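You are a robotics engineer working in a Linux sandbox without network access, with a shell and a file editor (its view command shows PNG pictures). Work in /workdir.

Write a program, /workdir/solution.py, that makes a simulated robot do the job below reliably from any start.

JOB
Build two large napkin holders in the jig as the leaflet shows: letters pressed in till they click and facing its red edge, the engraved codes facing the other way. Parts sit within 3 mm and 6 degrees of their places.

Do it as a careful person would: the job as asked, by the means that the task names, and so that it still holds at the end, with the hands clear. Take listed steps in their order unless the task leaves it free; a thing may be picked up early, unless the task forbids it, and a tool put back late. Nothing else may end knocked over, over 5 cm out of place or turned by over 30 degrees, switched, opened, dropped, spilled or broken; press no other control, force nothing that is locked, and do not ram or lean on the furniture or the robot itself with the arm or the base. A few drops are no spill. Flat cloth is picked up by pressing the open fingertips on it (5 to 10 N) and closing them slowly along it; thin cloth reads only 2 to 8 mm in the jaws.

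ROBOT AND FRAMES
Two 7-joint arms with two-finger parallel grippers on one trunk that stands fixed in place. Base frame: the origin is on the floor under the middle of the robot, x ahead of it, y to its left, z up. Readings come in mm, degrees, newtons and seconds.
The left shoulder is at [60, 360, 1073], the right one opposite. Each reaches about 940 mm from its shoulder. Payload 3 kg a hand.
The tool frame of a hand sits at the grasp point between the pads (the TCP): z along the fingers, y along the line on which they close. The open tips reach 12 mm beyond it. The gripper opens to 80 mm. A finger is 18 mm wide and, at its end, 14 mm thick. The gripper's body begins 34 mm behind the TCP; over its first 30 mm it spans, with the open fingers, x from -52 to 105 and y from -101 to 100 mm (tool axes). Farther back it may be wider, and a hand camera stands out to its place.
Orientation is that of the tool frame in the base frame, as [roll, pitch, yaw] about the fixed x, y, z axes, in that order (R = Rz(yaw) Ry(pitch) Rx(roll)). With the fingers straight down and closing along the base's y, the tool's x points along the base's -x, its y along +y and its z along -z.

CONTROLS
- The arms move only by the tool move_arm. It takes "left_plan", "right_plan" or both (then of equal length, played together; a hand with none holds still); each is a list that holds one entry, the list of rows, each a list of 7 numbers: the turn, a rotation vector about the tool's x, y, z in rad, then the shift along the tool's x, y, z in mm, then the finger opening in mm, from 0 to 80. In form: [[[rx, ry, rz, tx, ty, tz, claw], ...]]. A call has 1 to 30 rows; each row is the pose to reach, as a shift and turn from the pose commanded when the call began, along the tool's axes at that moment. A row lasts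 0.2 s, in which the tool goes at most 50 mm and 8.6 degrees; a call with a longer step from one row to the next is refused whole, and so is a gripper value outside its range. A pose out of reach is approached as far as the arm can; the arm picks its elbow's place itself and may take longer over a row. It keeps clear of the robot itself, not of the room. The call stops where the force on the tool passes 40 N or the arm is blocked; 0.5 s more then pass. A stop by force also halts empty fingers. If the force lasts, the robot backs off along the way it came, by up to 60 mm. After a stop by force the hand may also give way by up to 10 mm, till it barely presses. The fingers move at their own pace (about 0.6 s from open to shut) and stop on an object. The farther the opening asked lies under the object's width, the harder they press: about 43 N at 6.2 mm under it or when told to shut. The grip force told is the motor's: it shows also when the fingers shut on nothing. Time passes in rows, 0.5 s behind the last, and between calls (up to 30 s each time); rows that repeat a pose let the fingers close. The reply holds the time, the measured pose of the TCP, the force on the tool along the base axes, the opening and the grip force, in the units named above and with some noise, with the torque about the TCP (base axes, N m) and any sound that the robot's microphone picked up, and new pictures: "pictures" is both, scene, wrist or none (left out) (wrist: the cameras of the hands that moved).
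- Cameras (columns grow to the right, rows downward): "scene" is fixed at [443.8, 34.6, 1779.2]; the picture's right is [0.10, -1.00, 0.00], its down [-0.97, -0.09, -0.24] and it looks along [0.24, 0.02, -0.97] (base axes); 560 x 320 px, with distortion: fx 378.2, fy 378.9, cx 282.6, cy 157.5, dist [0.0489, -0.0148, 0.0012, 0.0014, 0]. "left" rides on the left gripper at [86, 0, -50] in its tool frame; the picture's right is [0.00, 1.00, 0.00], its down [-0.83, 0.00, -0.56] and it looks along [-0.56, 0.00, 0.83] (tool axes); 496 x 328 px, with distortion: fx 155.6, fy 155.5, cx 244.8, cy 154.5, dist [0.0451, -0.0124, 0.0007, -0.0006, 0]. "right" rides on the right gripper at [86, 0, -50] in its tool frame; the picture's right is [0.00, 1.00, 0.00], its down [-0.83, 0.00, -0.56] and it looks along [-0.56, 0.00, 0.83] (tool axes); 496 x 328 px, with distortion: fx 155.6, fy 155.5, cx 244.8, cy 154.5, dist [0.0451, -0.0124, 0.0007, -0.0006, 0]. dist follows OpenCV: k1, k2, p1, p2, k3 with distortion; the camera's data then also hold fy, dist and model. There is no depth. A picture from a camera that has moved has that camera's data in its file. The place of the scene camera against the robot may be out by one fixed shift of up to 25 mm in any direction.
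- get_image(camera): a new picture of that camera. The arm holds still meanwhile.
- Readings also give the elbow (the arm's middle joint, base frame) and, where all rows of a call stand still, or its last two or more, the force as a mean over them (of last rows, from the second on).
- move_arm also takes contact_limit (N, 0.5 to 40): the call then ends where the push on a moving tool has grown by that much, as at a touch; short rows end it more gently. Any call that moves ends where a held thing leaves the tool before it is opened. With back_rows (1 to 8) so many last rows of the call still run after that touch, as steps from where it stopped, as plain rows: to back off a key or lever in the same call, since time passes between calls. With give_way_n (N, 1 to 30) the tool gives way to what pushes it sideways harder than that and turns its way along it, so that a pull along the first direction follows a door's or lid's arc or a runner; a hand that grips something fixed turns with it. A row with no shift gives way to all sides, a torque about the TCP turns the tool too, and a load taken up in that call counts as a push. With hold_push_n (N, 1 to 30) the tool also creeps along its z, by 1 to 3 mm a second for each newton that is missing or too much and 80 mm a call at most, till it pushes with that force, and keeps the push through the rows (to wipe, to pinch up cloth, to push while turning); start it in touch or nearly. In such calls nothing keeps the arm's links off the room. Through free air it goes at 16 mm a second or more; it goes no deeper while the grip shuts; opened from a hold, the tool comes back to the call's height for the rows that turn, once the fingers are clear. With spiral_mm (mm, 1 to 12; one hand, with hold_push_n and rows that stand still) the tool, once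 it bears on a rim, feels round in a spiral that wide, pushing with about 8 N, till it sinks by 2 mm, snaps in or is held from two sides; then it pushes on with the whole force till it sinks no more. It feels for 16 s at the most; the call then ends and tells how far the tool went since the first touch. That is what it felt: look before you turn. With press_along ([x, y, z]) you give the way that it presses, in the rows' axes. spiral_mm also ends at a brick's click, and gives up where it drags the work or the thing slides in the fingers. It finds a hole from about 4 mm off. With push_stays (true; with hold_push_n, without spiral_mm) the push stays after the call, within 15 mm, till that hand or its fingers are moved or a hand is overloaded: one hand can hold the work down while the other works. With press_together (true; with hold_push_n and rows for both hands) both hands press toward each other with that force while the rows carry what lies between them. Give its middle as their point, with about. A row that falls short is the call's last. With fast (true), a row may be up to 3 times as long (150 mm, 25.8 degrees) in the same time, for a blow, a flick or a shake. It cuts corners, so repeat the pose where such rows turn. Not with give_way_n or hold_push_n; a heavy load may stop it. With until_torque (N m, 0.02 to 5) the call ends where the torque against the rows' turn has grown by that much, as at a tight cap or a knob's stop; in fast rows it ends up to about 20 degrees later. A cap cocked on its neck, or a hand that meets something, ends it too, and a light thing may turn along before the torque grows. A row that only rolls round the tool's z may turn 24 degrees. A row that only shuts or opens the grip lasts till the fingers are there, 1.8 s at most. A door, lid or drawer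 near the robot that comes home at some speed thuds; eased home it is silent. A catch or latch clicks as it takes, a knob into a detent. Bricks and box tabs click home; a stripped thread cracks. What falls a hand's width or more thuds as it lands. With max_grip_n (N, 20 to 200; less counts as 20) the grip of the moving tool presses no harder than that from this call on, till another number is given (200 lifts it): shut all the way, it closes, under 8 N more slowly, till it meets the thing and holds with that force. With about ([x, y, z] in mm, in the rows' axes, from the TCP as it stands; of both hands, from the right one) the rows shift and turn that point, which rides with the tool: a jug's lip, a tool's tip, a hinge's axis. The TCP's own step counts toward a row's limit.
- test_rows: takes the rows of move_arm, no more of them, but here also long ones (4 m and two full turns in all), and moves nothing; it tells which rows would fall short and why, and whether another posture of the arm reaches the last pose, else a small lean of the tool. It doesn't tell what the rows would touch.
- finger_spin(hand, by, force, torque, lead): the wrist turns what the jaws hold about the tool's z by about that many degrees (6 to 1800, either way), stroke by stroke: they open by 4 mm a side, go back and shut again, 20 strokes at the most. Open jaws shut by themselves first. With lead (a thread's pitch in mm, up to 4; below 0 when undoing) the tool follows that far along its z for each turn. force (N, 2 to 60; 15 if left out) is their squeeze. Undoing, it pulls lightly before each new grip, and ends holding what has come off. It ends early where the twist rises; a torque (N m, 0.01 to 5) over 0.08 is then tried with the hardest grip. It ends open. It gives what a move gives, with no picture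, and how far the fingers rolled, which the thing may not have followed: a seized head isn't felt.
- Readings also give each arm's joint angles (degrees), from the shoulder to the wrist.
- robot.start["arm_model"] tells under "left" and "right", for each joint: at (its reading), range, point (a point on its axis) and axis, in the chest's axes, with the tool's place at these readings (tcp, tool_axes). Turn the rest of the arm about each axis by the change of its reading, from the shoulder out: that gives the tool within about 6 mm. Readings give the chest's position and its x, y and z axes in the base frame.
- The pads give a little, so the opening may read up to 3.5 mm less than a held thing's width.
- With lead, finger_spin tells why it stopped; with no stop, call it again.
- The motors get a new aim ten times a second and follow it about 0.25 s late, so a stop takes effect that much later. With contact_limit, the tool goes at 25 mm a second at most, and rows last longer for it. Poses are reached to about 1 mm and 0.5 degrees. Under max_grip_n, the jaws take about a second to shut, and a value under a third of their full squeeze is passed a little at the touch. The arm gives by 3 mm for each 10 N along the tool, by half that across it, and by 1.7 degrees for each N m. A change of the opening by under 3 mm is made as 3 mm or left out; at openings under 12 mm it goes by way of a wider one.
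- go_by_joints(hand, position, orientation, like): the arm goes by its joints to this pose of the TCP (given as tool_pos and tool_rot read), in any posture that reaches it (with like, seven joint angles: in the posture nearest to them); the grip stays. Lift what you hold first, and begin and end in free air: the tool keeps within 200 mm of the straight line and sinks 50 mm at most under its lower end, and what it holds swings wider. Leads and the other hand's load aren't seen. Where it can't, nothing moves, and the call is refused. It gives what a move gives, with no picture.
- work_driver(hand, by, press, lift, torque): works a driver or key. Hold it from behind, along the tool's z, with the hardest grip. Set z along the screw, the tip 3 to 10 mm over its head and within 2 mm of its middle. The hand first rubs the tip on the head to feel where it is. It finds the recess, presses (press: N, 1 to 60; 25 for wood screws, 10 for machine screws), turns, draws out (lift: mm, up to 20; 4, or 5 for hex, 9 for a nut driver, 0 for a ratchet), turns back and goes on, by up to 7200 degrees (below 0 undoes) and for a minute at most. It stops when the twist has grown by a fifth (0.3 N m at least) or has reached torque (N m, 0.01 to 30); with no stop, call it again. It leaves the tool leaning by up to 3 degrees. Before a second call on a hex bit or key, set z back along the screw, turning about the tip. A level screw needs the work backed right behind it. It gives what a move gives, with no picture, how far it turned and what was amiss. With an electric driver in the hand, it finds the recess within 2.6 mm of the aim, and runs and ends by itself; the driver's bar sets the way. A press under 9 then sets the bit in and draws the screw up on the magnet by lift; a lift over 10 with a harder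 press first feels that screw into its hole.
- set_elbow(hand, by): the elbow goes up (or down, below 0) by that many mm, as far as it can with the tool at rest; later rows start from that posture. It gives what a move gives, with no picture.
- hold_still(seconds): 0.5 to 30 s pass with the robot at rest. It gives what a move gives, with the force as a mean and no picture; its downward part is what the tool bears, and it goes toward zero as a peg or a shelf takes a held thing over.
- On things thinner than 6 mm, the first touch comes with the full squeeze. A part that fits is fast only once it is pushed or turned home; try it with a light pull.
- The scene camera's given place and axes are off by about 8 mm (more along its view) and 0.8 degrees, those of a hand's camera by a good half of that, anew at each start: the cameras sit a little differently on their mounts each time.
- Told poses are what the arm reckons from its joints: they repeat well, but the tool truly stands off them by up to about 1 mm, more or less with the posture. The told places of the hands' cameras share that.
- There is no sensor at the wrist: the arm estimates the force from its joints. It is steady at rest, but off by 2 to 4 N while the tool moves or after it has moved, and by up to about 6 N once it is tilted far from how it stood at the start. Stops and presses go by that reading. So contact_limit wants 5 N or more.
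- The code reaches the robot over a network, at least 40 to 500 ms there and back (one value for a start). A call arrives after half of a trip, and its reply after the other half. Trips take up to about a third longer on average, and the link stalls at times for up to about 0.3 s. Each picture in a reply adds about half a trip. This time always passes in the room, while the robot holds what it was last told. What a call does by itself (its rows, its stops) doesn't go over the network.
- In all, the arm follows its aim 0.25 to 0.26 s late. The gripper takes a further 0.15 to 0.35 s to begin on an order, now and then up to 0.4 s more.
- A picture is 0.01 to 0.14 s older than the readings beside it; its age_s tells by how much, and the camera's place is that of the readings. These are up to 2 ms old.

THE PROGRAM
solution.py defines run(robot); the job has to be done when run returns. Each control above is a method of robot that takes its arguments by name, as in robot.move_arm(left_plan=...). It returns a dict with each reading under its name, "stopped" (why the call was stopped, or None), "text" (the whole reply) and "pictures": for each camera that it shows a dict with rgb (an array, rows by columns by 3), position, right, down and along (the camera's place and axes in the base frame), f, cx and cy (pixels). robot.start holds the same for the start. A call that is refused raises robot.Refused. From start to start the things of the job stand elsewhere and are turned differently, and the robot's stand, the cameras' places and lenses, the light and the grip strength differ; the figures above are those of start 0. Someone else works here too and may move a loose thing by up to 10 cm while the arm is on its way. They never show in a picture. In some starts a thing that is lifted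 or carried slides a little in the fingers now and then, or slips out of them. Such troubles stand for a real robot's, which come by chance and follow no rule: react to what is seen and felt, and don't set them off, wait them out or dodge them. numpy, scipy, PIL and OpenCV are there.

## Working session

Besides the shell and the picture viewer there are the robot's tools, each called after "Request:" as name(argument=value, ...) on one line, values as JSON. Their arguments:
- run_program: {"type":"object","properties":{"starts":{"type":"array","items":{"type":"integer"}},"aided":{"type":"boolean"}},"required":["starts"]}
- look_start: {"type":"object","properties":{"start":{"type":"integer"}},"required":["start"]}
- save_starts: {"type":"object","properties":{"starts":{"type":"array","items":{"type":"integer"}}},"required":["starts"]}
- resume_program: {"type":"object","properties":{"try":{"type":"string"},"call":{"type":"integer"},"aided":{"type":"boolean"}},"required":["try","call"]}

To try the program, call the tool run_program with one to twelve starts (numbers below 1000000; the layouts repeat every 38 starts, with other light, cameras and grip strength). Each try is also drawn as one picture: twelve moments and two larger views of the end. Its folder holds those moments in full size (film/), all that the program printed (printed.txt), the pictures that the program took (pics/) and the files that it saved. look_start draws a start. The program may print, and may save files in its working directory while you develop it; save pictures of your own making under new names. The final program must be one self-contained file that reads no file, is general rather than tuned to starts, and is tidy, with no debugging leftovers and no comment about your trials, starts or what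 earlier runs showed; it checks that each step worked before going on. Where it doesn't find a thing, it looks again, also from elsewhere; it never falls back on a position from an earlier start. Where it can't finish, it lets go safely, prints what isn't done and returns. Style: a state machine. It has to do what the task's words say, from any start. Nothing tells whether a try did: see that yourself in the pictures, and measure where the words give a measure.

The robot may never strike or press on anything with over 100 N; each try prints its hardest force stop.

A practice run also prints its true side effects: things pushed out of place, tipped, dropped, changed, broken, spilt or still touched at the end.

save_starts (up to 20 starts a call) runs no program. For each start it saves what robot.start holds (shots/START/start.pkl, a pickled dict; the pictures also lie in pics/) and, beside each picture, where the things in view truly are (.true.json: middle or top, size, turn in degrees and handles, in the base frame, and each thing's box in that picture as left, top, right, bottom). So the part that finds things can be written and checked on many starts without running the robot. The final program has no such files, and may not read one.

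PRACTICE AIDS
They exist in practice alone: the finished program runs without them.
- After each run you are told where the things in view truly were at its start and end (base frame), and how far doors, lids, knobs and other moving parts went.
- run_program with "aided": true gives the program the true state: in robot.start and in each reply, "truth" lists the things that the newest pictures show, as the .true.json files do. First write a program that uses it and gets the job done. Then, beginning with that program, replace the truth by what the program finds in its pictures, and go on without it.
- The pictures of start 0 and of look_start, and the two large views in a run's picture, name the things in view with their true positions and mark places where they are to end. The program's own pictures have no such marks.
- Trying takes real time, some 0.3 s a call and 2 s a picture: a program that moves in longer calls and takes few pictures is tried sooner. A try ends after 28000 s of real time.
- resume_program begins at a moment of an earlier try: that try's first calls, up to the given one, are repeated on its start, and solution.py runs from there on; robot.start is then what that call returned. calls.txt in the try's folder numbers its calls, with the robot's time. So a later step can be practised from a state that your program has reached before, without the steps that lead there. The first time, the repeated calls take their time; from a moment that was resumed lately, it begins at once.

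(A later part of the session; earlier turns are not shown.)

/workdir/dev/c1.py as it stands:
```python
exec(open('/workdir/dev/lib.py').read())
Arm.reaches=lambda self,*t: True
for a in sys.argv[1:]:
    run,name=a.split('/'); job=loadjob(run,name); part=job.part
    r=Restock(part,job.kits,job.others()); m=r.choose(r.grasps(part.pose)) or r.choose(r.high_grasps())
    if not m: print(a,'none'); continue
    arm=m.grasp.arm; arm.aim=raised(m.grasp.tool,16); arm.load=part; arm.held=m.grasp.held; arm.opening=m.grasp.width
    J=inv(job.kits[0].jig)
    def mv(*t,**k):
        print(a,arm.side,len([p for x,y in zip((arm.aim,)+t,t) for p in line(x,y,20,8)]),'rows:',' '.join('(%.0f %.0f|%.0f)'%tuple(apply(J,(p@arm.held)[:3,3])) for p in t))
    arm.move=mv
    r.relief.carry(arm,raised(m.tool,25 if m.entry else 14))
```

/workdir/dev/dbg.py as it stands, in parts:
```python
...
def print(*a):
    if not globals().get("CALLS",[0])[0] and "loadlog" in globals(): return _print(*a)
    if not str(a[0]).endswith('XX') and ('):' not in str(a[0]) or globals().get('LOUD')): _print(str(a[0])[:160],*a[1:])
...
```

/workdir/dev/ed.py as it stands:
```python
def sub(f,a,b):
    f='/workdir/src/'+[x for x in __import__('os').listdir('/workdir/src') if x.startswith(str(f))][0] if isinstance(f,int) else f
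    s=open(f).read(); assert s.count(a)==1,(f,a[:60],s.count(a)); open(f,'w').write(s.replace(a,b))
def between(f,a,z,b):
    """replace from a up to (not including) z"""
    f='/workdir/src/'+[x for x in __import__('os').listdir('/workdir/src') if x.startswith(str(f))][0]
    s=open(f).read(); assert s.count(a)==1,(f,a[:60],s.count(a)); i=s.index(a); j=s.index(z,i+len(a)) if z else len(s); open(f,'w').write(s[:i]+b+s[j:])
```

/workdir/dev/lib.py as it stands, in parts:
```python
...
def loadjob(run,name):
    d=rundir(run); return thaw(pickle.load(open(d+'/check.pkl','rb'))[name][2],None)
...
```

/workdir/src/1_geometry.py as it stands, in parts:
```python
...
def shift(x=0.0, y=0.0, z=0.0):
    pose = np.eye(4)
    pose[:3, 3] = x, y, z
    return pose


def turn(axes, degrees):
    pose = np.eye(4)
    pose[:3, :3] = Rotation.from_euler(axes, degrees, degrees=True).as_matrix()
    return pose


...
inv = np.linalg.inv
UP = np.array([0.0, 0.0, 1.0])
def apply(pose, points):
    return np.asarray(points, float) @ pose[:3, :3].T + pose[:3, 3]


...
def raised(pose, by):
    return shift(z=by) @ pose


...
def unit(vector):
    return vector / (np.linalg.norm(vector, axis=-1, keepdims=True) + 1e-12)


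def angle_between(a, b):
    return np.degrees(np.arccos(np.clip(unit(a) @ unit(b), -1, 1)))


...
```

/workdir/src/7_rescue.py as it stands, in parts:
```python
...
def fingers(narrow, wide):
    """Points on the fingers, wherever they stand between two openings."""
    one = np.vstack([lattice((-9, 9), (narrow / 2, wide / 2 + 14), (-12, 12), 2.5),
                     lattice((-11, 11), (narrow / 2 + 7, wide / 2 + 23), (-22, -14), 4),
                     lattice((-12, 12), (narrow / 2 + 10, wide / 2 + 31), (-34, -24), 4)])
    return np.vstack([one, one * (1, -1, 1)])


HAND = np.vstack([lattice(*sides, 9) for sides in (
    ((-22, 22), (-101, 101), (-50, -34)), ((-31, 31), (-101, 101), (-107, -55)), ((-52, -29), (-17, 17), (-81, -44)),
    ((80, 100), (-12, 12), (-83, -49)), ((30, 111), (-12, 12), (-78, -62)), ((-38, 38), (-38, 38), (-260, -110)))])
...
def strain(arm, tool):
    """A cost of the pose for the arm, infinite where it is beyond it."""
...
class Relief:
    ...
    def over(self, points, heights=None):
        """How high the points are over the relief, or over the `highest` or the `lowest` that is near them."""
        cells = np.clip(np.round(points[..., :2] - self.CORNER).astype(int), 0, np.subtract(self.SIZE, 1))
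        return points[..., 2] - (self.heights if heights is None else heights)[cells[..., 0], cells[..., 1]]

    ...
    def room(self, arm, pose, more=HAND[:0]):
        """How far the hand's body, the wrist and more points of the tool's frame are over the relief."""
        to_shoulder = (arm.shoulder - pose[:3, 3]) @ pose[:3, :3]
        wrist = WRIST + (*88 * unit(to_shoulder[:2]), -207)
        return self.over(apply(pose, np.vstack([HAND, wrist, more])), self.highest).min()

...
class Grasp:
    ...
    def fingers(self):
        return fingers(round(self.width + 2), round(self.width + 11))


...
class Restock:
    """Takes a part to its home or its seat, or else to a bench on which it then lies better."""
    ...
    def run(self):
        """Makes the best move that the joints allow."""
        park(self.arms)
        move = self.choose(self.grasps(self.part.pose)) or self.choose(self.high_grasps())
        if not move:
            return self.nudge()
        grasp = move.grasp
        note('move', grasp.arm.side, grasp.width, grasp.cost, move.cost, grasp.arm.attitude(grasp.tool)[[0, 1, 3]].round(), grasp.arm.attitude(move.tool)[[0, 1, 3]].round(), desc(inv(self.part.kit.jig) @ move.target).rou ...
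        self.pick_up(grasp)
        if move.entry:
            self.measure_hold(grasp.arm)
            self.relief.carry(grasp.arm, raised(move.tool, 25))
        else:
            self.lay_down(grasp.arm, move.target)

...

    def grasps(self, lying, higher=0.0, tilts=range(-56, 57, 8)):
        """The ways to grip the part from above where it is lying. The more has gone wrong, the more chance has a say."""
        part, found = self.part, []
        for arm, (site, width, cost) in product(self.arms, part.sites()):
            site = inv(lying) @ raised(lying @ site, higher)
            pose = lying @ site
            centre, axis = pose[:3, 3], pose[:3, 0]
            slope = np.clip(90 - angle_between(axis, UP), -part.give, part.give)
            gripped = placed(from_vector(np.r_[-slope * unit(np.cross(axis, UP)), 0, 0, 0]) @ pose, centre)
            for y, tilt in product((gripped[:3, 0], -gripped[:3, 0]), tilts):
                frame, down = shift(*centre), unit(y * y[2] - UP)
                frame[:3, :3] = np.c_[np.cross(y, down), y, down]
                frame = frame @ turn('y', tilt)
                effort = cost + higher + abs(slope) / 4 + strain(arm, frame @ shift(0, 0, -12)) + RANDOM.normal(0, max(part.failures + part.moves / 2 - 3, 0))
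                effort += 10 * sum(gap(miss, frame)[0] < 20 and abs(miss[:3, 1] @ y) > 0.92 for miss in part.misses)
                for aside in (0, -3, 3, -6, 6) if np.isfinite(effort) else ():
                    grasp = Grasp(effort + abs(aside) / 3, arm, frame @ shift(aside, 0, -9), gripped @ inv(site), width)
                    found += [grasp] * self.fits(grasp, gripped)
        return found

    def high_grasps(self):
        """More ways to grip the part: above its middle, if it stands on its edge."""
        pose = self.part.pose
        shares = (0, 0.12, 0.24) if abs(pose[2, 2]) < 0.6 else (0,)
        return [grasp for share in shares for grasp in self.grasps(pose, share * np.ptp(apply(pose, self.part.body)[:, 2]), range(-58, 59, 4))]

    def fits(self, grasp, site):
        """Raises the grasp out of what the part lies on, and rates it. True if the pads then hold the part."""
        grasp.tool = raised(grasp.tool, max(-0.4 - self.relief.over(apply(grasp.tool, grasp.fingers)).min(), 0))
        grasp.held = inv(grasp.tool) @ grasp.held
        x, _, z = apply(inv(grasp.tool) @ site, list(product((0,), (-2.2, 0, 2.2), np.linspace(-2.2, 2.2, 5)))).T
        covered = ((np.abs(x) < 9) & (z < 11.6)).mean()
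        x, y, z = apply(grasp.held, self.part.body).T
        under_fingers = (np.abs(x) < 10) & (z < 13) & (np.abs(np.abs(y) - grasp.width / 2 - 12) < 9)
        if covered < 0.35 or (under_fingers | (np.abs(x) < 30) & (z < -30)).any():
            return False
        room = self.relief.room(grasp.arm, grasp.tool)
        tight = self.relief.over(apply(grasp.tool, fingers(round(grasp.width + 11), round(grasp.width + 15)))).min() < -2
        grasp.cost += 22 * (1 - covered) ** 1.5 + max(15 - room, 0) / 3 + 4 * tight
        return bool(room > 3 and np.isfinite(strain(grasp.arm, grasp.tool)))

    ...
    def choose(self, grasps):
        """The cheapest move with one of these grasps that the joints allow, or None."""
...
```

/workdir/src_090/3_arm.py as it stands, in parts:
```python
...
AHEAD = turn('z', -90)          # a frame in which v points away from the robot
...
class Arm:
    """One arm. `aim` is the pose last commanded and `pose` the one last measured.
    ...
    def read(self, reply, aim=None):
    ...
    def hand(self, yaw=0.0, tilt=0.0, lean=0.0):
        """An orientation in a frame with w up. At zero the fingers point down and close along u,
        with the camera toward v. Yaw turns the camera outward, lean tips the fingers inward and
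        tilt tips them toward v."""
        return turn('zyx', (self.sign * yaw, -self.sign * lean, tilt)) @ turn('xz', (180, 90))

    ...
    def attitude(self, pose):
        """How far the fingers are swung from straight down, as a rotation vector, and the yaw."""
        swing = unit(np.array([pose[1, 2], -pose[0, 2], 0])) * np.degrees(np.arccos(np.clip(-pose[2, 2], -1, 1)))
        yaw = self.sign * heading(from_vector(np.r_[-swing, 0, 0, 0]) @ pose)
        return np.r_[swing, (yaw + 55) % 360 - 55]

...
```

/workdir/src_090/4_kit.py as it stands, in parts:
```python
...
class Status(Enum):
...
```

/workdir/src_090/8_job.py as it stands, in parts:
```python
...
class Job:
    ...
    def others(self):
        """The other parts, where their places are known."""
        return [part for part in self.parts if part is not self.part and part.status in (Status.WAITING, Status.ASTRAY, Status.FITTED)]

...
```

```bash
cd /workdir && cat > /tmp/e1.py <<'EOF'
exec(open('/workdir/dev/ed.py').read())
sub(7,"    def grasps(self, lying, higher=0.0, tilts=range(-56, 57, 8)):","    def grasps(self, lying, offset=(0, 0, 0), tilts=range(-56, 57, 8)):")
sub(7,"            site = inv(lying) @ raised(lying @ site, higher)\n","            site = inv(lying) @ shift(*offset) @ lying @ site\n")
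sub(7,"effort = cost + higher + abs(slope) / 4","effort = cost + 2 * np.linalg.norm(offset) + abs(slope) / 4")
between(7,"    def high_grasps(self):","    def fits(",'''    def scant_grasps(self):
        """More ways to grip the part: above its middle if it stands on its edge, or else on the side toward the robot."""
        pose = self.part.pose
        normal, body = pose[:3, 2], apply(pose, self.part.body)
        way = np.array(UP if abs(normal[2]) < 0.6 else (-1, 0, 0))
        way = unit(way - normal * (way @ normal))
        return [grasp for share in (0, 0.12, 0.24) for grasp in self.grasps(pose, share * np.ptp(body @ way) * way, range(-58, 59, 4))]

''')
sub(7,"self.choose(self.high_grasps())","self.choose(self.scant_grasps())")
EOF
python3 /tmp/e1.py; sed -i 's/high_grasps/scant_grasps/' dev/c1.py; cat > dev/t1.py <<'EOF'
exec(open('/workdir/dev/lib.py').read())
import time
Arm.reaches=lambda self,*t: True
cases=['094_start222/RESTOCK:right_5','094_start215/RESTOCK:left_K','093_start38/RESTOCK:left_last_8','093_start44/RESTOCK:right_last_8','093_start47/RESTOCK:left_last_8','093_start49/RESTOCK:right_last_8','093_start43/RESTOCK:right_last_8','093_start48/RESTOCK:left_last_8']
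for a in cases[int(sys.argv[1])::2]:
    run,name=a.split('/')
    try: job=loadjob(run,name)
    except KeyError: continue
    part=job.part; part.failures=part.moves=0
    r=Restock(part,job.kits,job.others()); H=r.relief.highest.copy(); z=part.kit.jig[2,3]
    print(a,apply(inv(part.kit.pocket)@part.pose,(0,0,-2.75)).round(1),'tilt %.0f'%angle_between(part.pose[:3,2],UP))
    for lift in (0,6,9,12):
        r.relief.highest=H-lift*(H>z+100)
        t=time.time(); G=r.scant_grasps(); G.sort(key=lambda g:g.cost)
        print('   ',lift,len(G),[(g.arm.side[0],round(g.cost),round(g.width),*g.arm.attitude(g.tool)[[0,1,3]].round().astype(int).tolist(),round(r.relief.over(apply(g.tool,HAND)).min())) for g in G[:3]],'%.0fs'%(time.time()-t))
EOF
export OMP_NUM_THREADS=1; (timeout 150 python3 dev/t1.py 0 > /tmp/a0 2>&1 & timeout 150 python3 dev/t1.py 1 > /tmp/a1 2>&1; wait); cat /tmp/a0 /tmp/a1
```

```text
094_start222/RESTOCK:right_5 [ -9.5 -40.5   8.2] tilt 22
    0 0 [] 2s
    6 0 [] 2s
    9 0 [] 2s
    12 18 [('l', 27, 30, -2, -34, -4, -8), ('l', 28, 29, 6, -33, 10, -8), ('l', 28, 30, -2, -34, -4, -8)] 2s
093_start38/RESTOCK:left_last_8 [  1.2 -40.3  11.5] tilt 93
    0 0 [] 2s
    6 24 [('r', 9, 28, 3, -38, -4, -3), ('r', 13, 28, 3, -38, -4, 0), ('l', 13, 28, 3, -38, 4, -3)] 2s
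    9 68 [('r', 8, 28, 3, -38, -4, -3), ('r', 9, 28, 3, -42, -4, -5), ('r', 12, 28, 3, -38, -4, 0)] 2s
    12 123 [('r', 7, 28, 3, -38, -4, -3), ('r', 8, 28, 2, -34, -4, -8), ('r', 9, 28, 3, -42, -4, -5)] 2s
093_start47/RESTOCK:left_last_8 [ 36.  -34.7  10.8] tilt 91
    0 0 [] 2s
    6 0 [] 2s
    9 0 [] 2s
    12 0 [] 2s
093_start43/RESTOCK:right_last_8 [ -2.2 -40.5  10.7] tilt 93
    0 0 [] 2s
    6 21 [('r', 18, 28, 1, -38, -2, 4), ('l', 18, 28, 1, -38, 2, 4), ('r', 21, 28, 1, -34, -2, -1)] 2s
    9 86 [('r', 12, 28, 1, -34, -2, -6), ('l', 12, 28, 1, -34, 2, -6), ('r', 12, 28, 1, -38, -2, 2)] 2s
    12 134 [('r', 11, 28, 1, -34, -2, -4), ('l', 11, 28, 1, -34, 2, -4), ('r', 11, 28, 1, -34, -2, -6)] 3s
094_start215/RESTOCK:left_K [  1.5 -42.9  17.8] tilt 90
    0 0 [] 1s
    6 0 [] 1s
    9 0 [] 1s
    12 0 [] 0s
093_start44/RESTOCK:right_last_8 [ 19.2 -38.6  13.8] tilt 91
    0 1 [('r', 41, 23, 3, -46, -3, 3)] 1s
    6 15 [('r', 25, 20, 2, -30, -3, -3), ('r', 28, 20, 2, -34, -3, 3), ('r', 30, 20, 2, -38, -3, 6)] 1s
    9 26 [('r', 19, 20, 2, -30, -3, -6), ('r', 21, 20, 2, -34, -3, -1), ('r', 23, 20, 2, -38, -3, 2)] 1s
    12 38 [('r', 15, 20, 2, -34, -3, -4), ('r', 17, 20, 2, -38, -3, -1), ('r', 18, 20, 2, -30, -3, -6)] 1s
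093_start49/RESTOCK:right_last_8 [  2.7 -38.4  10.3] tilt 92
    0 0 [] 1s
    6 6 [('r', 20, 28, 2, -38, -3, 0), ('r', 24, 28, 2, -38, -3, 2), ('r', 24, 28, 2, -34, -3, -2)] 2s
    9 20 [('r', 15, 28, 2, -38, -3, -2), ('r', 19, 28, 2, -38, -3, 0), ('r', 19, 28, 2, -34, -3, -5)] 1s
    12 34 [('r', 14, 28, 2, -34, -3, -7), ('r', 15, 28, 2, -38, -3, -2), ('r', 18, 28, 2, -34, -3, -3)] 1s
093_start48/RESTOCK:left_last_8 [  3.1 -43.7  11.1] tilt 91
    0 0 [] 2s
    6 42 [('r', 17, 28, 2, -42, -2, -2), ('r', 18, 28, 1, -34, -2, -1), ('r', 18, 28, 1, -34, -2, 2)] 2s
    9 116 [('r', 10, 28, 2, -38, -2, 1), ('r', 12, 28, 2, -42, -2, -4), ('l', 12, 28, 2, -38, 2, 1)] 2s
    12 214 [('r', 8, 28, 1, -34, -2, -4), ('r', 8, 28, 1, -34, -2, -6), ('r', 8, 28, 1, -34, -2, -3)] 2s
```

```bash
cd /workdir && cat > dev/t2.py <<'EOF'
exec(open('/workdir/dev/lib.py').read())
a=sys.argv[1]; run,name=a.split('/'); job=loadjob(run,name); part=job.part; r=Restock(part,job.kits,job.others())
c=apply(part.pose,(0,0,-2.75)); J=inv(part.kit.pocket)
for near in (0,6):
  for yaw,tilts in ((180,(-24,-28,-32,-36)),(0,(36,40,44,48,52,56))):
    for tilt in tilts:
        arm=part.arm
        tool=shift(*c-(near,0,near*float(sys.argv[2])))@AHEAD@turn('z',yaw)@arm.hand(0,tilt)@shift(0,0,-9)
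        f=fingers(22,31) if part.glyph.digit else fingers(55,64)
        up=max(-0.4-r.relief.over(apply(tool,f)).min(),0); tool=raised(tool,up)
        o=r.relief.over(apply(tool,HAND),r.relief.highest); o2=r.relief.over(apply(tool,HAND))
        print(near,yaw,tilt,'up %.1f'%up,'strain',[round(strain(x,tool),1) for x in r.arms],'room %.1f'%o.min(),HAND[o.argmin()].round(),apply(J@tool,HAND[o.argmin()]).round(),'true %.1f'%o2.min(),HAND[o2.argmin()].round(),'wrist %.0f'%r.relief.room(arm,tool))
EOF
python3 dev/t2.py 094_start222/RESTOCK:right_5 0.4; echo; python3 dev/t2.py 094_start215/RESTOCK:left_K 0 | head -10
```

```text
0 180 -24 up 40.9 strain [np.float64(2.4), np.float64(2.1)] room -1.0 [-37. -17. -44.] [  8. -29. 112.] true 2.1 [-44. -17. -44.] wrist -1
0 180 -28 up 40.2 strain [np.float64(4.7), np.float64(2.6)] room 2.6 [-44. -17. -44.] [  8. -26. 116.] true 2.6 [-44. -17. -44.] wrist 3
0 180 -32 up 39.6 strain [np.float64(7.1), np.float64(3.2)] room 6.9 [-52. -17. -44.] [  8. -25. 120.] true 6.9 [-52. -17. -44.] wrist 7
0 180 -36 up 38.9 strain [np.float64(9.6), np.float64(3.9)] room 7.2 [-52. -17. -44.] [  8. -30. 121.] true 22.6 [100.  -4. -49.] wrist 7
0 0 36 up 38.9 strain [np.float64(8.9), np.float64(3.2)] room 32.6 [ 70. -12. -62.] [-21. -25. 146.] true 32.6 [ 70. -12. -62.] wrist 33
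0 0 40 up 0.0 strain [inf, np.float64(4.0)] room -9.4 [ 80. -12. -49.] [-21. -16. 104.] true -2.9 [ 80. -12. -58.] wrist -9
0 0 44 up 0.0 strain [inf, np.float64(4.8)] room -7.9 [ 80. -12. -49.] [-21. -23. 106.] true -7.9 [ 80. -12. -49.] wrist -8
0 0 48 up 0.1 strain [inf, np.float64(5.8)] room -7.6 [-52.   8. -44.] [  -1. -115.    5.] true -7.6 [-52.   8. -44.] wrist -8
0 0 52 up 0.3 strain [inf, np.float64(7.7)] room -12.5 [-52.   8. -44.] [  -1. -114.    0.] true -7.9 [-52.   8. -51.] wrist -13
0 0 56 up 0.5 strain [inf, np.float64(10.5)] room -17.4 [-52.   8. -44.] [  -1. -114.   -5.] true -13.3 [-52.   8. -51.] wrist -17
6 180 -24 up 0.0 strain [np.float64(3.6), np.float64(2.1)] room -41.2 [-44. -17. -44.] [  8. -28.  72.] true -38.1 [-52. -17. -44.] wrist -41
6 180 -28 up 0.0 strain [np.float64(5.9), np.float64(2.6)] room -36.4 [-52. -17. -44.] [  8. -26.  77.] true -36.4 [-52. -17. -44.] wrist -36
6 180 -32 up 1.1 strain [np.float64(8.3), np.float64(3.2)] room -34.0 [-52. -17. -44.] [  8. -31.  79.] true -9.5 [100.  -4. -49.] wrist -34
6 180 -36 up 1.5 strain [np.float64(10.7), np.float64(3.9)] room -17.2 [100. -12. -49.] [   2. -162.   -5.] true -17.2 [100.  -4. -49.] wrist -17
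6 0 36 up 1.5 strain [np.float64(10.0), np.float64(3.2)] room -12.2 [ 80. -12. -49.] [-21. -16. 101.] true -5.3 [ 80. -12. -58.] wrist -12
6 0 40 up 1.9 strain [inf, np.float64(4.0)] room -9.9 [ 80. -12. -49.] [-21. -22. 104.] true -9.9 [ 80. -12. -49.] wrist -10
6 0 44 up 2.2 strain [inf, np.float64(4.8)] room -8.1 [ 80. -12. -49.] [-21. -29. 105.] true -3.5 [ 87. -12. -49.] wrist -8
6 0 48 up 2.5 strain [inf, np.float64(5.8)] room -7.6 [-52.   8. -44.] [  -1. -121.    5.] true -7.6 [-52.   8. -44.] wrist -8
6 0 52 up 2.7 strain [inf, np.float64(8.0)] room -12.5 [-52.   8. -44.] [  -1. -120.    0.] true -12.5 [-52.   8. -44.] wrist -13
6 0 56 up 2.9 strain [inf, np.float64(10.8)] room -17.4 [-52.   8. -44.] [  -1. -120.   -5.] true -17.4 [-52.   8. -44.] wrist -17

0 180 -24 up 0.0 strain [np.float64(2.1), np.float64(2.1)] room -28.8 [-44. -17. -44.] [ 19. -24.  84.] true -28.8 [-44. -17. -44.] wrist -29
0 180 -28 up 0.0 strain [np.float64(2.6), np.float64(2.6)] room -27.7 [-44. -17. -44.] [ 19. -29.  85.] true -24.1 [-52. -17. -44.] wrist -28
0 180 -32 up 0.0 strain [np.float64(3.2), np.float64(3.2)] room -22.8 [-52. -17. -44.] [ 19. -27.  90.] true 16.0 [100. -12. -49.] wrist -23
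0 180 -36 up 0.0 strain [np.float64(3.9), np.float64(3.9)] room -6.3 [100. -12. -49.] [  14. -158.    6.] true 7.9 [100. -12. -49.] wrist -6
0 0 36 up 0.0 strain [np.float64(3.2), np.float64(3.2)] room 3.6 [ 70. -12. -62.] [-10. -28. 117.] true 8.3 [ 79. -12. -62.] wrist 4
0 0 40 up 0.0 strain [np.float64(5.5), np.float64(4.0)] room 0.6 [ 80. -12. -49.] [-10. -19. 114.] true 7.1 [ 80. -12. -58.] wrist 1
0 0 44 up 0.0 strain [np.float64(8.1), np.float64(4.8)] room 2.0 [ 80. -12. -49.] [-10. -26. 115.] true 2.0 [ 80. -12. -49.] wrist 2
0 0 48 up 0.0 strain [np.float64(10.7), np.float64(7.2)] room 2.4 [-52.  17. -44.] [  19. -117.   15.] true 2.4 [-52.  17. -44.] wrist 2
0 0 52 up 0.0 strain [np.float64(13.5), np.float64(10.0)] room -2.8 [-52.  17. -44.] [  19. -117.    9.] true -2.8 [-52.  17. -44.] wrist -3
0 0 56 up 0.0 strain [inf, np.float64(12.9)] room -7.9 [-52.  17. -44.] [  19. -116.    4.] true -7.9 [-52.  17. -44.] wrist -8
```

```bash
cd /workdir && cat > dev/t3.py <<'EOF'
exec(open('/workdir/dev/lib.py').read())
import time
job=loadjob('094_start222','RESTOCK:right_5'); kit=job.part.kit; rng=np.random.default_rng(int(sys.argv[1])); z=kit.jig[2,3]
C=kit.characters
for k in range(9):
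    i=(1,2,2)[k%3]; part=C[i]; part.failures=part.moves=0; kind=('up','down','side')[k//3]
    o={'up':turn('z',rng.uniform(0,360))@turn('y',22*rng.choice([-1,1])),'down':turn('z',rng.uniform(0,360))@turn('y',180),'side':turn('z',rng.uniform(-12,12))@turn('xz',(90,90))}[kind]
    b=apply(o,part.body); far=rng.uniform(-33,-29.3) if kind!='side' else rng.uniform(-38,-30)
    part.pose=kit.pocket@shift(rng.uniform(-35,35),far-b[:,1].max(),-b[:,2].min())@o
    out=[]
    for letters in (0,1):
        for j,c in enumerate(C):
            if c is part: continue
            fitted=j<i or (letters and j>2); c.status=Status.FITTED if fitted else Status.WAITING; c.pose=c.seat if fitted else c.home
        job.part=part; r=Restock(part,job.kits,job.others()); H=r.relief.highest.copy(); H5=cv2.dilate(r.relief.heights,np.ones((5,5)))
        for M in (H,H5-2,H5-2-4*(H5>z+100)):
            r.relief.highest=M; G=r.scant_grasps(); out.append('%3d:%2s'%(len(G),round(min(g.cost for g in G)) if G else '-'))
        out.append('|')
    print(part.name[6:],kind,apply(inv(kit.pocket)@part.pose,(0,0,-2.75)).round(),*out)
EOF
export OMP_NUM_THREADS=1; (timeout 170 python3 -u dev/t3.py 0 > /tmp/a0 2>&1 & timeout 170 python3 -u dev/t3.py 1 > /tmp/a1 2>&1; wait); cat /tmp/a0 /tmp/a1
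```

```text
5 up [ 30. -43.   9.]   1:40   6:38   8:34 |   1:43   9:41  19:28 |
last 8 up [ 21. -44.   8.]   0: -   1:36   1:36 |   0: -  16:30  20:27 |
last 8 up [ 26. -46.   8.]  13:23  37:19  39:19 |   5:26  37:23  42:23 |
5 down [-26. -44.   3.]   0: -   2:40   2:40 |   0: -   0: -   0: - |
last 8 down [ 34. -43.   3.]   0: -   1:37   1:37 |   0: -   1:40   1:40 |
last 8 down [-26. -44.   3.]   0: -   2:34   2:34 |   0: -   8:34   8:34 |
5 side [ 28. -41.  14.]   0: -   0: -   0: - |   0: -   0: -   0: - |
last 8 side [-14. -44.  14.]   0: -   0: -   0: - |   0: -   0: -   1:20 |
last 8 side [ 21. -48.  14.]   0: -   0: -   1:19 |   0: -   1:20   2:19 |
5 up [ -4. -46.   9.]   0: -  14:20  16:20 |   8:24  35:21  43:21 |
last 8 up [ 17. -45.   8.]   0: -   5:26   6:26 |   0: -  14:28  21:21 |
last 8 up [-25. -45.   8.]   2:35   8:24  12:24 |   4:28  22:22  32:22 |
5 down [-15. -43.   3.]   0: -   0: -   0: - |   0: -   0: -   0: - |
last 8 down [-16. -45.   3.]   0: -   0: -   0: - |   0: -   5:29   6:29 |
last 8 down [  9. -46.   3.]   0: -   4:27   4:27 |   0: -   8:29  10:26 |
5 side [ -6. -44.  14.]   0: -   0: -   0: - |   0: -   0: -   0: - |
last 8 side [-20. -44.  14.]   0: -   0: -   0: - |   0: -   0: -   1:20 |
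last 8 side [ 20. -47.  14.]   0: -   0: -   1:19 |   0: -   1:20   2:19 |
```

```bash
cd /workdir; wc -l src/*.py; cat src/5_plates.py
```

```text
   186 src/1_geometry.py
   282 src/2_vision.py
   323 src/3_arm.py
   310 src/4_kit.py
   365 src/5_plates.py
   269 src/6_chars.py
   603 src/7_rescue.py
   152 src/8_job.py
  2490 total


# ---------------------------------------------------------------- the plates

BASE = shift(0, SHOULDER, -THICKNESS / 2)       # the line on which a plate stands


def above_foot(points, _):
    return points[:, 1] > SHOULDER + 4


def between_pads(held):
    """The nearest pose in the hand at which a plate lies flat between the pads."""
    side = np.sign(held[1, 2])
    pose = aligned(held, 2, np.array([0, side, 0]))
    pose[1, 3] = side * THICKNESS / 2
    return pose


class Plate(Part):
    """A plate, whose face is the side that ends toward the red edge. Its slots are at `slot_v`.

    From the block on the helper's side, the helper lifts it by a tab and hands it to the arm."""

    def __init__(self, kit, name, shape, slot_v):
        self.block, self.slot_v = kit.other.place(315, 22.5, 51.3), slot_v
        super().__init__(kit, name, shape, self.block, kit.foot)

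    @property
    def seat(self):
        return levelled(self.kit.foot.pose) @ shift(0, self.slot_v - THICKNESS / 2, -SHOULDER) @ UPRIGHT

    def stands(self, view):
        """Whether the view from above shows the plate in its slots. If so, its pose is noted."""
        view = view.balanced()
        fits = [Fit(self.shape, [view], self.leaning(self.seat, lean), (1.5, 0.7, 1, 3, 3, 1.5), 6, above_foot, ()) for lean in (-4, 0, 4)]
        fit = max(fits, key=lambda fit: fit.share)
        u, v, w = apply(inv(self.seat) @ fit.pose, (0, PLATE_TOP, 0)) - (0, PLATE_TOP, 0)
        note('stands', self.name, u, v, w, fit.share)
        if fit.share < 0.5 or abs(u) > 8 or not -10 < v < 11:
            return False
        self.pose = self.leaning(self.seat, np.degrees(w / (PLATE_TOP - SHOULDER)))
        return True

    def lean(self, pose):
        """How far the plate's top leans toward the red edge."""
        return to_vector(inv(self.seat) @ pose)[0]

    def leaning(self, pose, degrees):
        return pose @ BASE @ turn('x', degrees - self.lean(pose)) @ inv(BASE)

    def by_top(self, depth, outward=48.0):
        """The arm's pose with its fingers astride the plate's top."""
        return shift(self.out * outward, PLATE_TOP - depth, -THICKNESS / 2) @ inv(UPRIGHT) @ self.arm.hand(90, 0, 35)

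    def find(self):
        self.arm.park()
        self.accept(self.sight(self.helper, 140, tilt=25), 0.45)

    def take(self):
        giver, upper = self.helper, levelled(self.pose @ self.upside)
        tab = apply(self.upside, (-self.out * SLOT_U, 0, 0))[0]

        def pose_at(tilt, clear=-0.8):
            return by_corner(upper @ shift(tab, SHOULDER - clear, -9) @ giver.hand(0, tilt), 1)

        tilt = giver.least_tilt(pose_at)
        if not self.face_down:
            self.await_plate(False)
        giver.grip(TAB_WIDTH + 11)
        giver.travel(pose_at(tilt, 7), 880)
        giver.settle(pose_at(tilt, 4), 0.6)
        giver.lean(pose_at(tilt))
        giver.seize(self, upper @ self.upside, TAB_WIDTH)
        giver.move(raised(giver.aim, 20))

    def turning_place(self):
        return self.kit.other.place(120, -75, 165)

    def meeting(self, backward):
        """The plate's pose as it changes hands. One that lay face down is then backward, and stands on a corner."""
        if backward:
            place = shift(600, -self.out * 40, self.kit.jig[2, 3] + 200) @ AHEAD @ turn('z', self.out * 15)
            return place @ UPRIGHT @ turn('z', -self.out * 45) @ self.shape.flip
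        return self.kit.place(45, -55, 145) @ UPRIGHT

    def await_plate(self, backward):
        arm, ready = self.arm, self.meeting(backward) @ self.by_top(12) @ shift(0, 0, -110)
        if gap(arm.aim, ready)[0] > 1:
            arm.grip(30)
            if backward:
                arm.repose(ready[:3, 3] + (0, arm.sign * 160, 0), ready, WRIST_ROUND)
            arm.travel(ready)

    def measure_hold(self, holder, viewer):
        fit = self.fit(viewer.look(), holder.pose @ holder.held)
        note('held', desc(inv(holder.pose @ holder.held) @ fit.pose), fit.share, fit.holes)
        holder.held = inv(holder.pose) @ fit.pose

    def hand_over(self):
        arm, giver = self.arm, self.helper
        self.measure_hold(giver, giver)
        backward = giver.held[2, 2] > 0
        if not giver.turned_up:
            giver.rise(890)
            giver.swing(self.turning_place(), up=True)
        self.await_plate(backward)
        offer = self.meeting(backward) @ inv(giver.held)
        giver.move(at_height(offer, 885), offer)
        self.measure_hold(giver, giver)
        plate = giver.pose @ giver.held
        arm.move(plate @ self.by_top(12) @ shift(0, 0, -30))
        arm.move(plate @ self.by_top(12), step=15)
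        arm.seize(self, plate, THICKNESS)
        giver.release(40, Status.HELD)
        giver.move(giver.aim @ shift(0, 0, -70))
        self.measure_hold(arm, giver)
        arm.held = between_pads(arm.held)
        if backward:
            giver.move(shift(-30, giver.sign * 160) @ giver.aim)
            self.turn_round(250)

    def turn_round(self, height):
        """Turns the face of the held plate toward the robot, at that height over the rack."""
        arm = self.arm
        arm.by_steps([self.kit.place(300, -130, height) @ arm.hand(180 + 90 * way, 0, -35 * way) for way in (1, 0, -1)], WRIST_LEANING)
        arm.move(self.hover(height - 82, self.out * 170))

    def tipped(self, tilt):
        """The plate in its slots, with its top tipped toward the robot."""
        tabs = shift(0, TAB_END, -THICKNESS / 2)
        return self.seat @ tabs @ turn('x', tilt) @ inv(tabs)

    def hover(self, height, across=0.0, behind=0.0, tilt=None):
        """The arm's pose with the held plate that high over its slots, tipped as far as the arm's reach asks for."""
        def pose_at(t):
            return self.seat @ shift(across, height, -behind) @ inv(self.seat) @ self.tipped(t) @ inv(self.arm.held)

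        return pose_at(self.arm.least_tilt(pose_at, 0, LONGEST_STRETCH - 3) if tilt is None else tilt)

    def install(self):
        arm = self.arm
        if self.helper.load is self:
            self.hand_over()
        self.line_up()
        for across, behind in (1.6, 1.3) * AROUND[:21 if self.failures else 9]:
            seat = self.hover(0, across, behind)
            arm.move(raised(seat, 15))
            arm.settle(raised(seat, 13), 0.5, apply(arm.held, (0, TAB_END, 0)))
            height = (arm.lean(raised(seat, 3.5), 2.5) - seat)[2, 3]
            if height < 7.2:
                height = (arm.lean(raised(seat, -3), 2.5) - seat)[2, 3]
            note('insert', across, behind, desc(inv(self.seat) @ arm.pose @ arm.held), arm.force)
            if -2.2 < height < 3.5 + abs(self.lean(seat @ arm.held)) / 4:
                break
        else:
            raise Failed('its tabs did not find their slots')
        arm.lean(raised(seat, height))
        arm.release(14, Status.LOST)
        arm.move(self.in_reach(self.hover(height, across, behind, 0)), step=3)
        arm.move(arm.aim @ shift(0, 0, -50))
        if not self.stands(self.kit.overhead()):
            raise Failed('it does not stand in its slots')
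        self.status = Status.FITTED

    def in_reach(self, pose):
        """The pose, with the fingers tipped away from the robot as far as the arm's reach asks for."""
        def pose_at(tilt):
            return placed(turn('y', -tilt) @ pose, pose[:3, 3])

        return pose_at(self.arm.least_tilt(pose_at, 0, LONGEST_STRETCH - 3))

    def straighten(self):
        """Sets the standing plate upright between the nearly shut fingers."""
        arm = self.arm
        astride = self.in_reach(self.leaning(self.pose, 0) @ self.by_top(0, 58))
        arm.grip(30)
        arm.travel(astride @ shift(0, 0, -40), 930)
        arm.settle(astride, 0.5)
        for opening in (20, 13, 8.5, 8.5, 30):
            arm.grip(opening)
        arm.move(astride @ shift(0, 0, -50))

    def recheck(self):
        if gap(self.pose, self.seat)[0] < 160 and self.stands(self.kit.overhead()):
            self.status = Status.FITTED

    def homes(self):
        return [self.block, self.block @ self.shape.flip]

    def sites(self):
        return ([(self.site(u, TAB_END + 3, 0), TAB_WIDTH, 0) for u in (-SLOT_U, SLOT_U)]
                + [(self.site(u, v), THICKNESS, 2) for u, v in ((-48, 46), (0, 46), (48, 46), (-65, 5), (65, 5), (0, -38))])

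    def entries(self, grasp):
        """The arm can take the plate to its slots, and the helper can hand it over if it holds it as it would at the block."""
        if grasp.arm is self.arm:
            return [(self.tipped(tilt), tilt / 2) for tilt in (0, 4, 8)]
        tool = inv(grasp.held)
        if tool[0, 3] * self.out < 0 and tool[1, 3] < SHOULDER and tool[1, 0] > 0.85 and tool[1, 2] > -0.3:
            return [(raised(self.turning_place(), -25) @ self.helper.hand() @ grasp.held, 10 * (tool[2, 2] > 0))]
        return []


class DrilledPlate(Plate):
    """The front plate. While a character is pressed in, the helper backs it at the v of `backstop`."""

    def __init__(self, kit):
        super().__init__(kit, 'drilled plate', DRILLED, -SLOT_V)
        self.backstop, self.backed = THICKNESS / 2 - SLOT_V + 0.5, False

    def fit(self, view, guess):
        near = shift(0, 0, -THICKNESS * (view.facing(DRILLED, guess) < 0))
        return Fit(DRILLED, [view], view.match_holes(DRILLED.holes, guess @ near, 15, FREE) @ inv(near), FREE, 2.5)

    def line_up(self):
        """Brings the plate over its slots, where the helper sees it together with the foot."""
        arm, foot = self.arm, self.kit.foot.pose
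        arm.move(self.hover(70))
        view = self.kit.watch()
        seen = Fit(FOOT, [view], view.search(FOOT, foot, 8)[0][1], (0.4, 0.4, 1, 5, 5, 3))
        arm.move(self.hover(16))
        fit = self.fit(self.helper.look(), arm.pose @ arm.held)
        note('plate', desc(inv(arm.pose @ arm.held) @ fit.pose), fit.share, fit.holes, 'foot', desc(inv(foot) @ seen.pose), seen.share)
        error = to_vector(inv(arm.pose @ arm.held) @ shift(*(foot - seen.pose)[:3, 3]) @ fit.pose)
        arm.held = arm.held @ from_vector(error * (0, 0, 1, 1, 1, 0))

    def open_holes(self):
        return DRILLED.holes[[hole for c in self.kit.characters if c.status is not Status.FITTED for hole in c.glyph.holes]]

    def see(self, view, leans=(-2, 0.5, 3), behind=0.0):
        """The standing plate as this view of the arm's camera shows it, sought at these leans."""
        view, holes = view.balanced(), self.open_holes()
        height = 0.4 if len(holes) > 4 and not behind else 0.02
        spread = (1, 0.7, 1, 2, 2, 2) if len(holes) == len(DRILLED.holes) else (1, 0.5, 0.15, 1.5, height, 1.5)
        fits = []
        for lean in leans:
            guess = self.leaning(self.pose @ shift(0, 0, -behind), lean)
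            guess = Fit(DRILLED, [view], guess, (1, 0.02, 0.02, 1, 0.02, 1), 10, above_foot, holes[:0]).pose
            fits.append(Fit(DRILLED, [view], guess, spread, 4, above_foot, holes))
        fit = max(fits, key=lambda fit: fit.share + fit.holes / 10)
        note('plate', to_vector(inv(self.kit.pocket @ shift(0, -SLOT_V - THICKNESS / 2, FOOT_THICKNESS - SHOULDER) @ UPRIGHT) @ fit.pose), fit.holes, fit.share)
        if fit.share < 0.3:
            self.status = Status.LOST
            raise Failed('the plate is not seen in its slots')
        return fit.pose

    def backing(self):
        """The helper's pose with its open fingers astride the plate's inner top corner, the rear one against the plate."""
        pocket = self.kit.pocket
        u = apply(inv(pocket), self.pose[:3, 3])[0]
        corner = pocket @ shift(u - self.out * 67, self.backstop, FOOT_THICKNESS - SHOULDER + 46.5)
        return corner @ turn('xz', (42, -self.out * 67)) @ turn('xz', (180, 90)) @ shift(0, self.out * 4.9, -12)

    def way_in(self):
        """The helper's poses from where it stands by up to the plate."""
        backing = self.backing()
        return shift(0, self.out * 120, 90) @ backing, shift(0, self.out * 25, 45) @ backing, backing @ shift(0, 0, -20)

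    def stand_by(self):
        helper, standby = self.helper, self.way_in()[0]
        if gap(helper.aim, standby)[0] > 20:
            park((self.arm, helper))
            helper.grip(28)
            helper.repose(helper.staging, standby, WRIST_INWARD)
            helper.move(at_height(standby, 980), standby)

    def back(self):
        """Sets the helper's fingers astride the plate, so that it stands upright and can be pushed on."""
        helper, self.backed = self.helper, True
        first, before = len(self.open_holes()) == len(DRILLED.holes), self.lean(self.pose)
        helper.move(*self.way_in()[1:])
        helper.move(self.backing(), step=5)
        helper.grip(13)
        for _ in range(2):
            self.pose = self.see(self.arm.look(), (-1, 1.5))
            lean = self.lean(self.pose)
            if not first and -1.2 < lean < max(1.3, before + 0.7):
                break
            self.backstop += 1.65 * np.clip(lean - 0.3, -2, 2.5) if abs(lean) > 0.7 else -1.0
            helper.move(self.backing(), step=1)
            if lean > 0.7:
                break

    def free(self):
        if self.backed:
            self.helper.grip(28)
            self.helper.move(*self.way_in()[::-1])
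            self.backed = False


class EngravedPlate(Plate):
    """The rear plate. It waits upright in a rack, with its code toward the robot."""

    def __init__(self, kit):
        super().__init__(kit, 'engraved plate', ENGRAVED, SLOT_V)
        self.home = self.pose = kit.place(315, -110.5 - THICKNESS / 2, 56) @ UPRIGHT @ ENGRAVED.flip
        self.needs, self.racked = kit.front, True

    def homes(self):
        return [self.home] if self.racked else super().homes()

    def fit(self, view, guess):
        return Fit(SHADED, [view], guess, FREE, 10)

    def fit_in_rack(self):
        arm, views = self.arm, []
        for outward, tilt in ((25, 35), (-25, 25)):
            place = self.home @ ENGRAVED.flip @ inv(UPRIGHT) @ shift(self.out * outward, 0, 10)
            arm.travel(arm.over(place, 180, 0, tilt), 0 if views else TRAVEL_HEIGHT)
            views.append(arm.look())
        return Fit(SHADED, views, Fit(SHADED, views, self.home, FREE, 10).pose, FREE, 6)

    def find(self):
        park((self.arm, self.helper))
        self.kit.foot.measure_seat()
        if not self.racked:
            return super().find()
        self.accept(self.fit_in_rack(), 0.4)

    def take(self):
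        """Lifts the plate out of its rack and turns its code away."""
        if not self.racked:
            return super().take()
        arm, grasp = self.arm, self.pose @ self.by_top(8)
        arm.grip(30)
        arm.rise(980)
        arm.repose(raised(grasp, 140)[:3, 3], grasp, WRIST_ROUND)
        arm.move(grasp @ shift(0, 0, -40))
        arm.settle(grasp, 0.5)
        arm.seize(self, self.pose, THICKNESS)
        arm.held = inv(self.by_top(8))
        arm.move(raised(arm.aim, 30), step=10)
        arm.move(raised(arm.aim, 35))
        self.turn_round(212)

    def line_up(self):
        """Shows the plate to the helper over the one in front, to see whether it has slid, and lowers it behind that."""
        arm = self.arm
        if apply(inv(self.seat), arm.aim[:3, 3])[2] > 30:
            arm.move(self.hover(130, 0, -75))
        arm.move(self.hover(130))
        view = self.kit.watch(175, 88, 0)
        fit = max((Fit(SHADED, [view], arm.pose @ arm.held @ turn('z', roll), (0.5, 0.5, 5, 5, 5, 1), 10) for roll in (0, -7, 7)), key=lambda fit: fit.share)
        error = to_vector(inv(arm.pose @ arm.held) @ fit.pose) * (0, 0, 1, 1, 1, 0)
        note('rear', desc(inv(arm.pose @ arm.held) @ fit.pose), fit.share)
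        if fit.share > 0.5 and (np.abs(error[2:5]) > (1.8, 2, 3)).any():
            arm.held = arm.held @ from_vector(error)

    def recheck(self):
        """Unless the plate has dropped back into its rack, it has to wait on the block from now on."""
        super().recheck()
        if self.status is Status.LOST and self.racked:
            fit = self.fit_in_rack()
            note('rack', desc(inv(self.home) @ fit.pose), fit.share)
            if fit.share > 0.4 and gap(self.home, fit.pose)[0] < 20:
                self.pose, self.status = fit.pose, Status.WAITING
            else:
                self.racked = False

    def signs(self, pose, views):
        """The code shows as a rough patch."""
        patch = apply(pose, [[(u, v, -THICKNESS) for u in range(-24, 25, 3)] for v in range(-30, 16, 3)])
        lights = [view.sample(view.light, patch) for view in views if view.facing(self.shape, pose) < -0.3]
        return sum(np.median(np.abs(np.diff(light))) / (light.mean() + 0.01) - 0.04 for light in lights)
```

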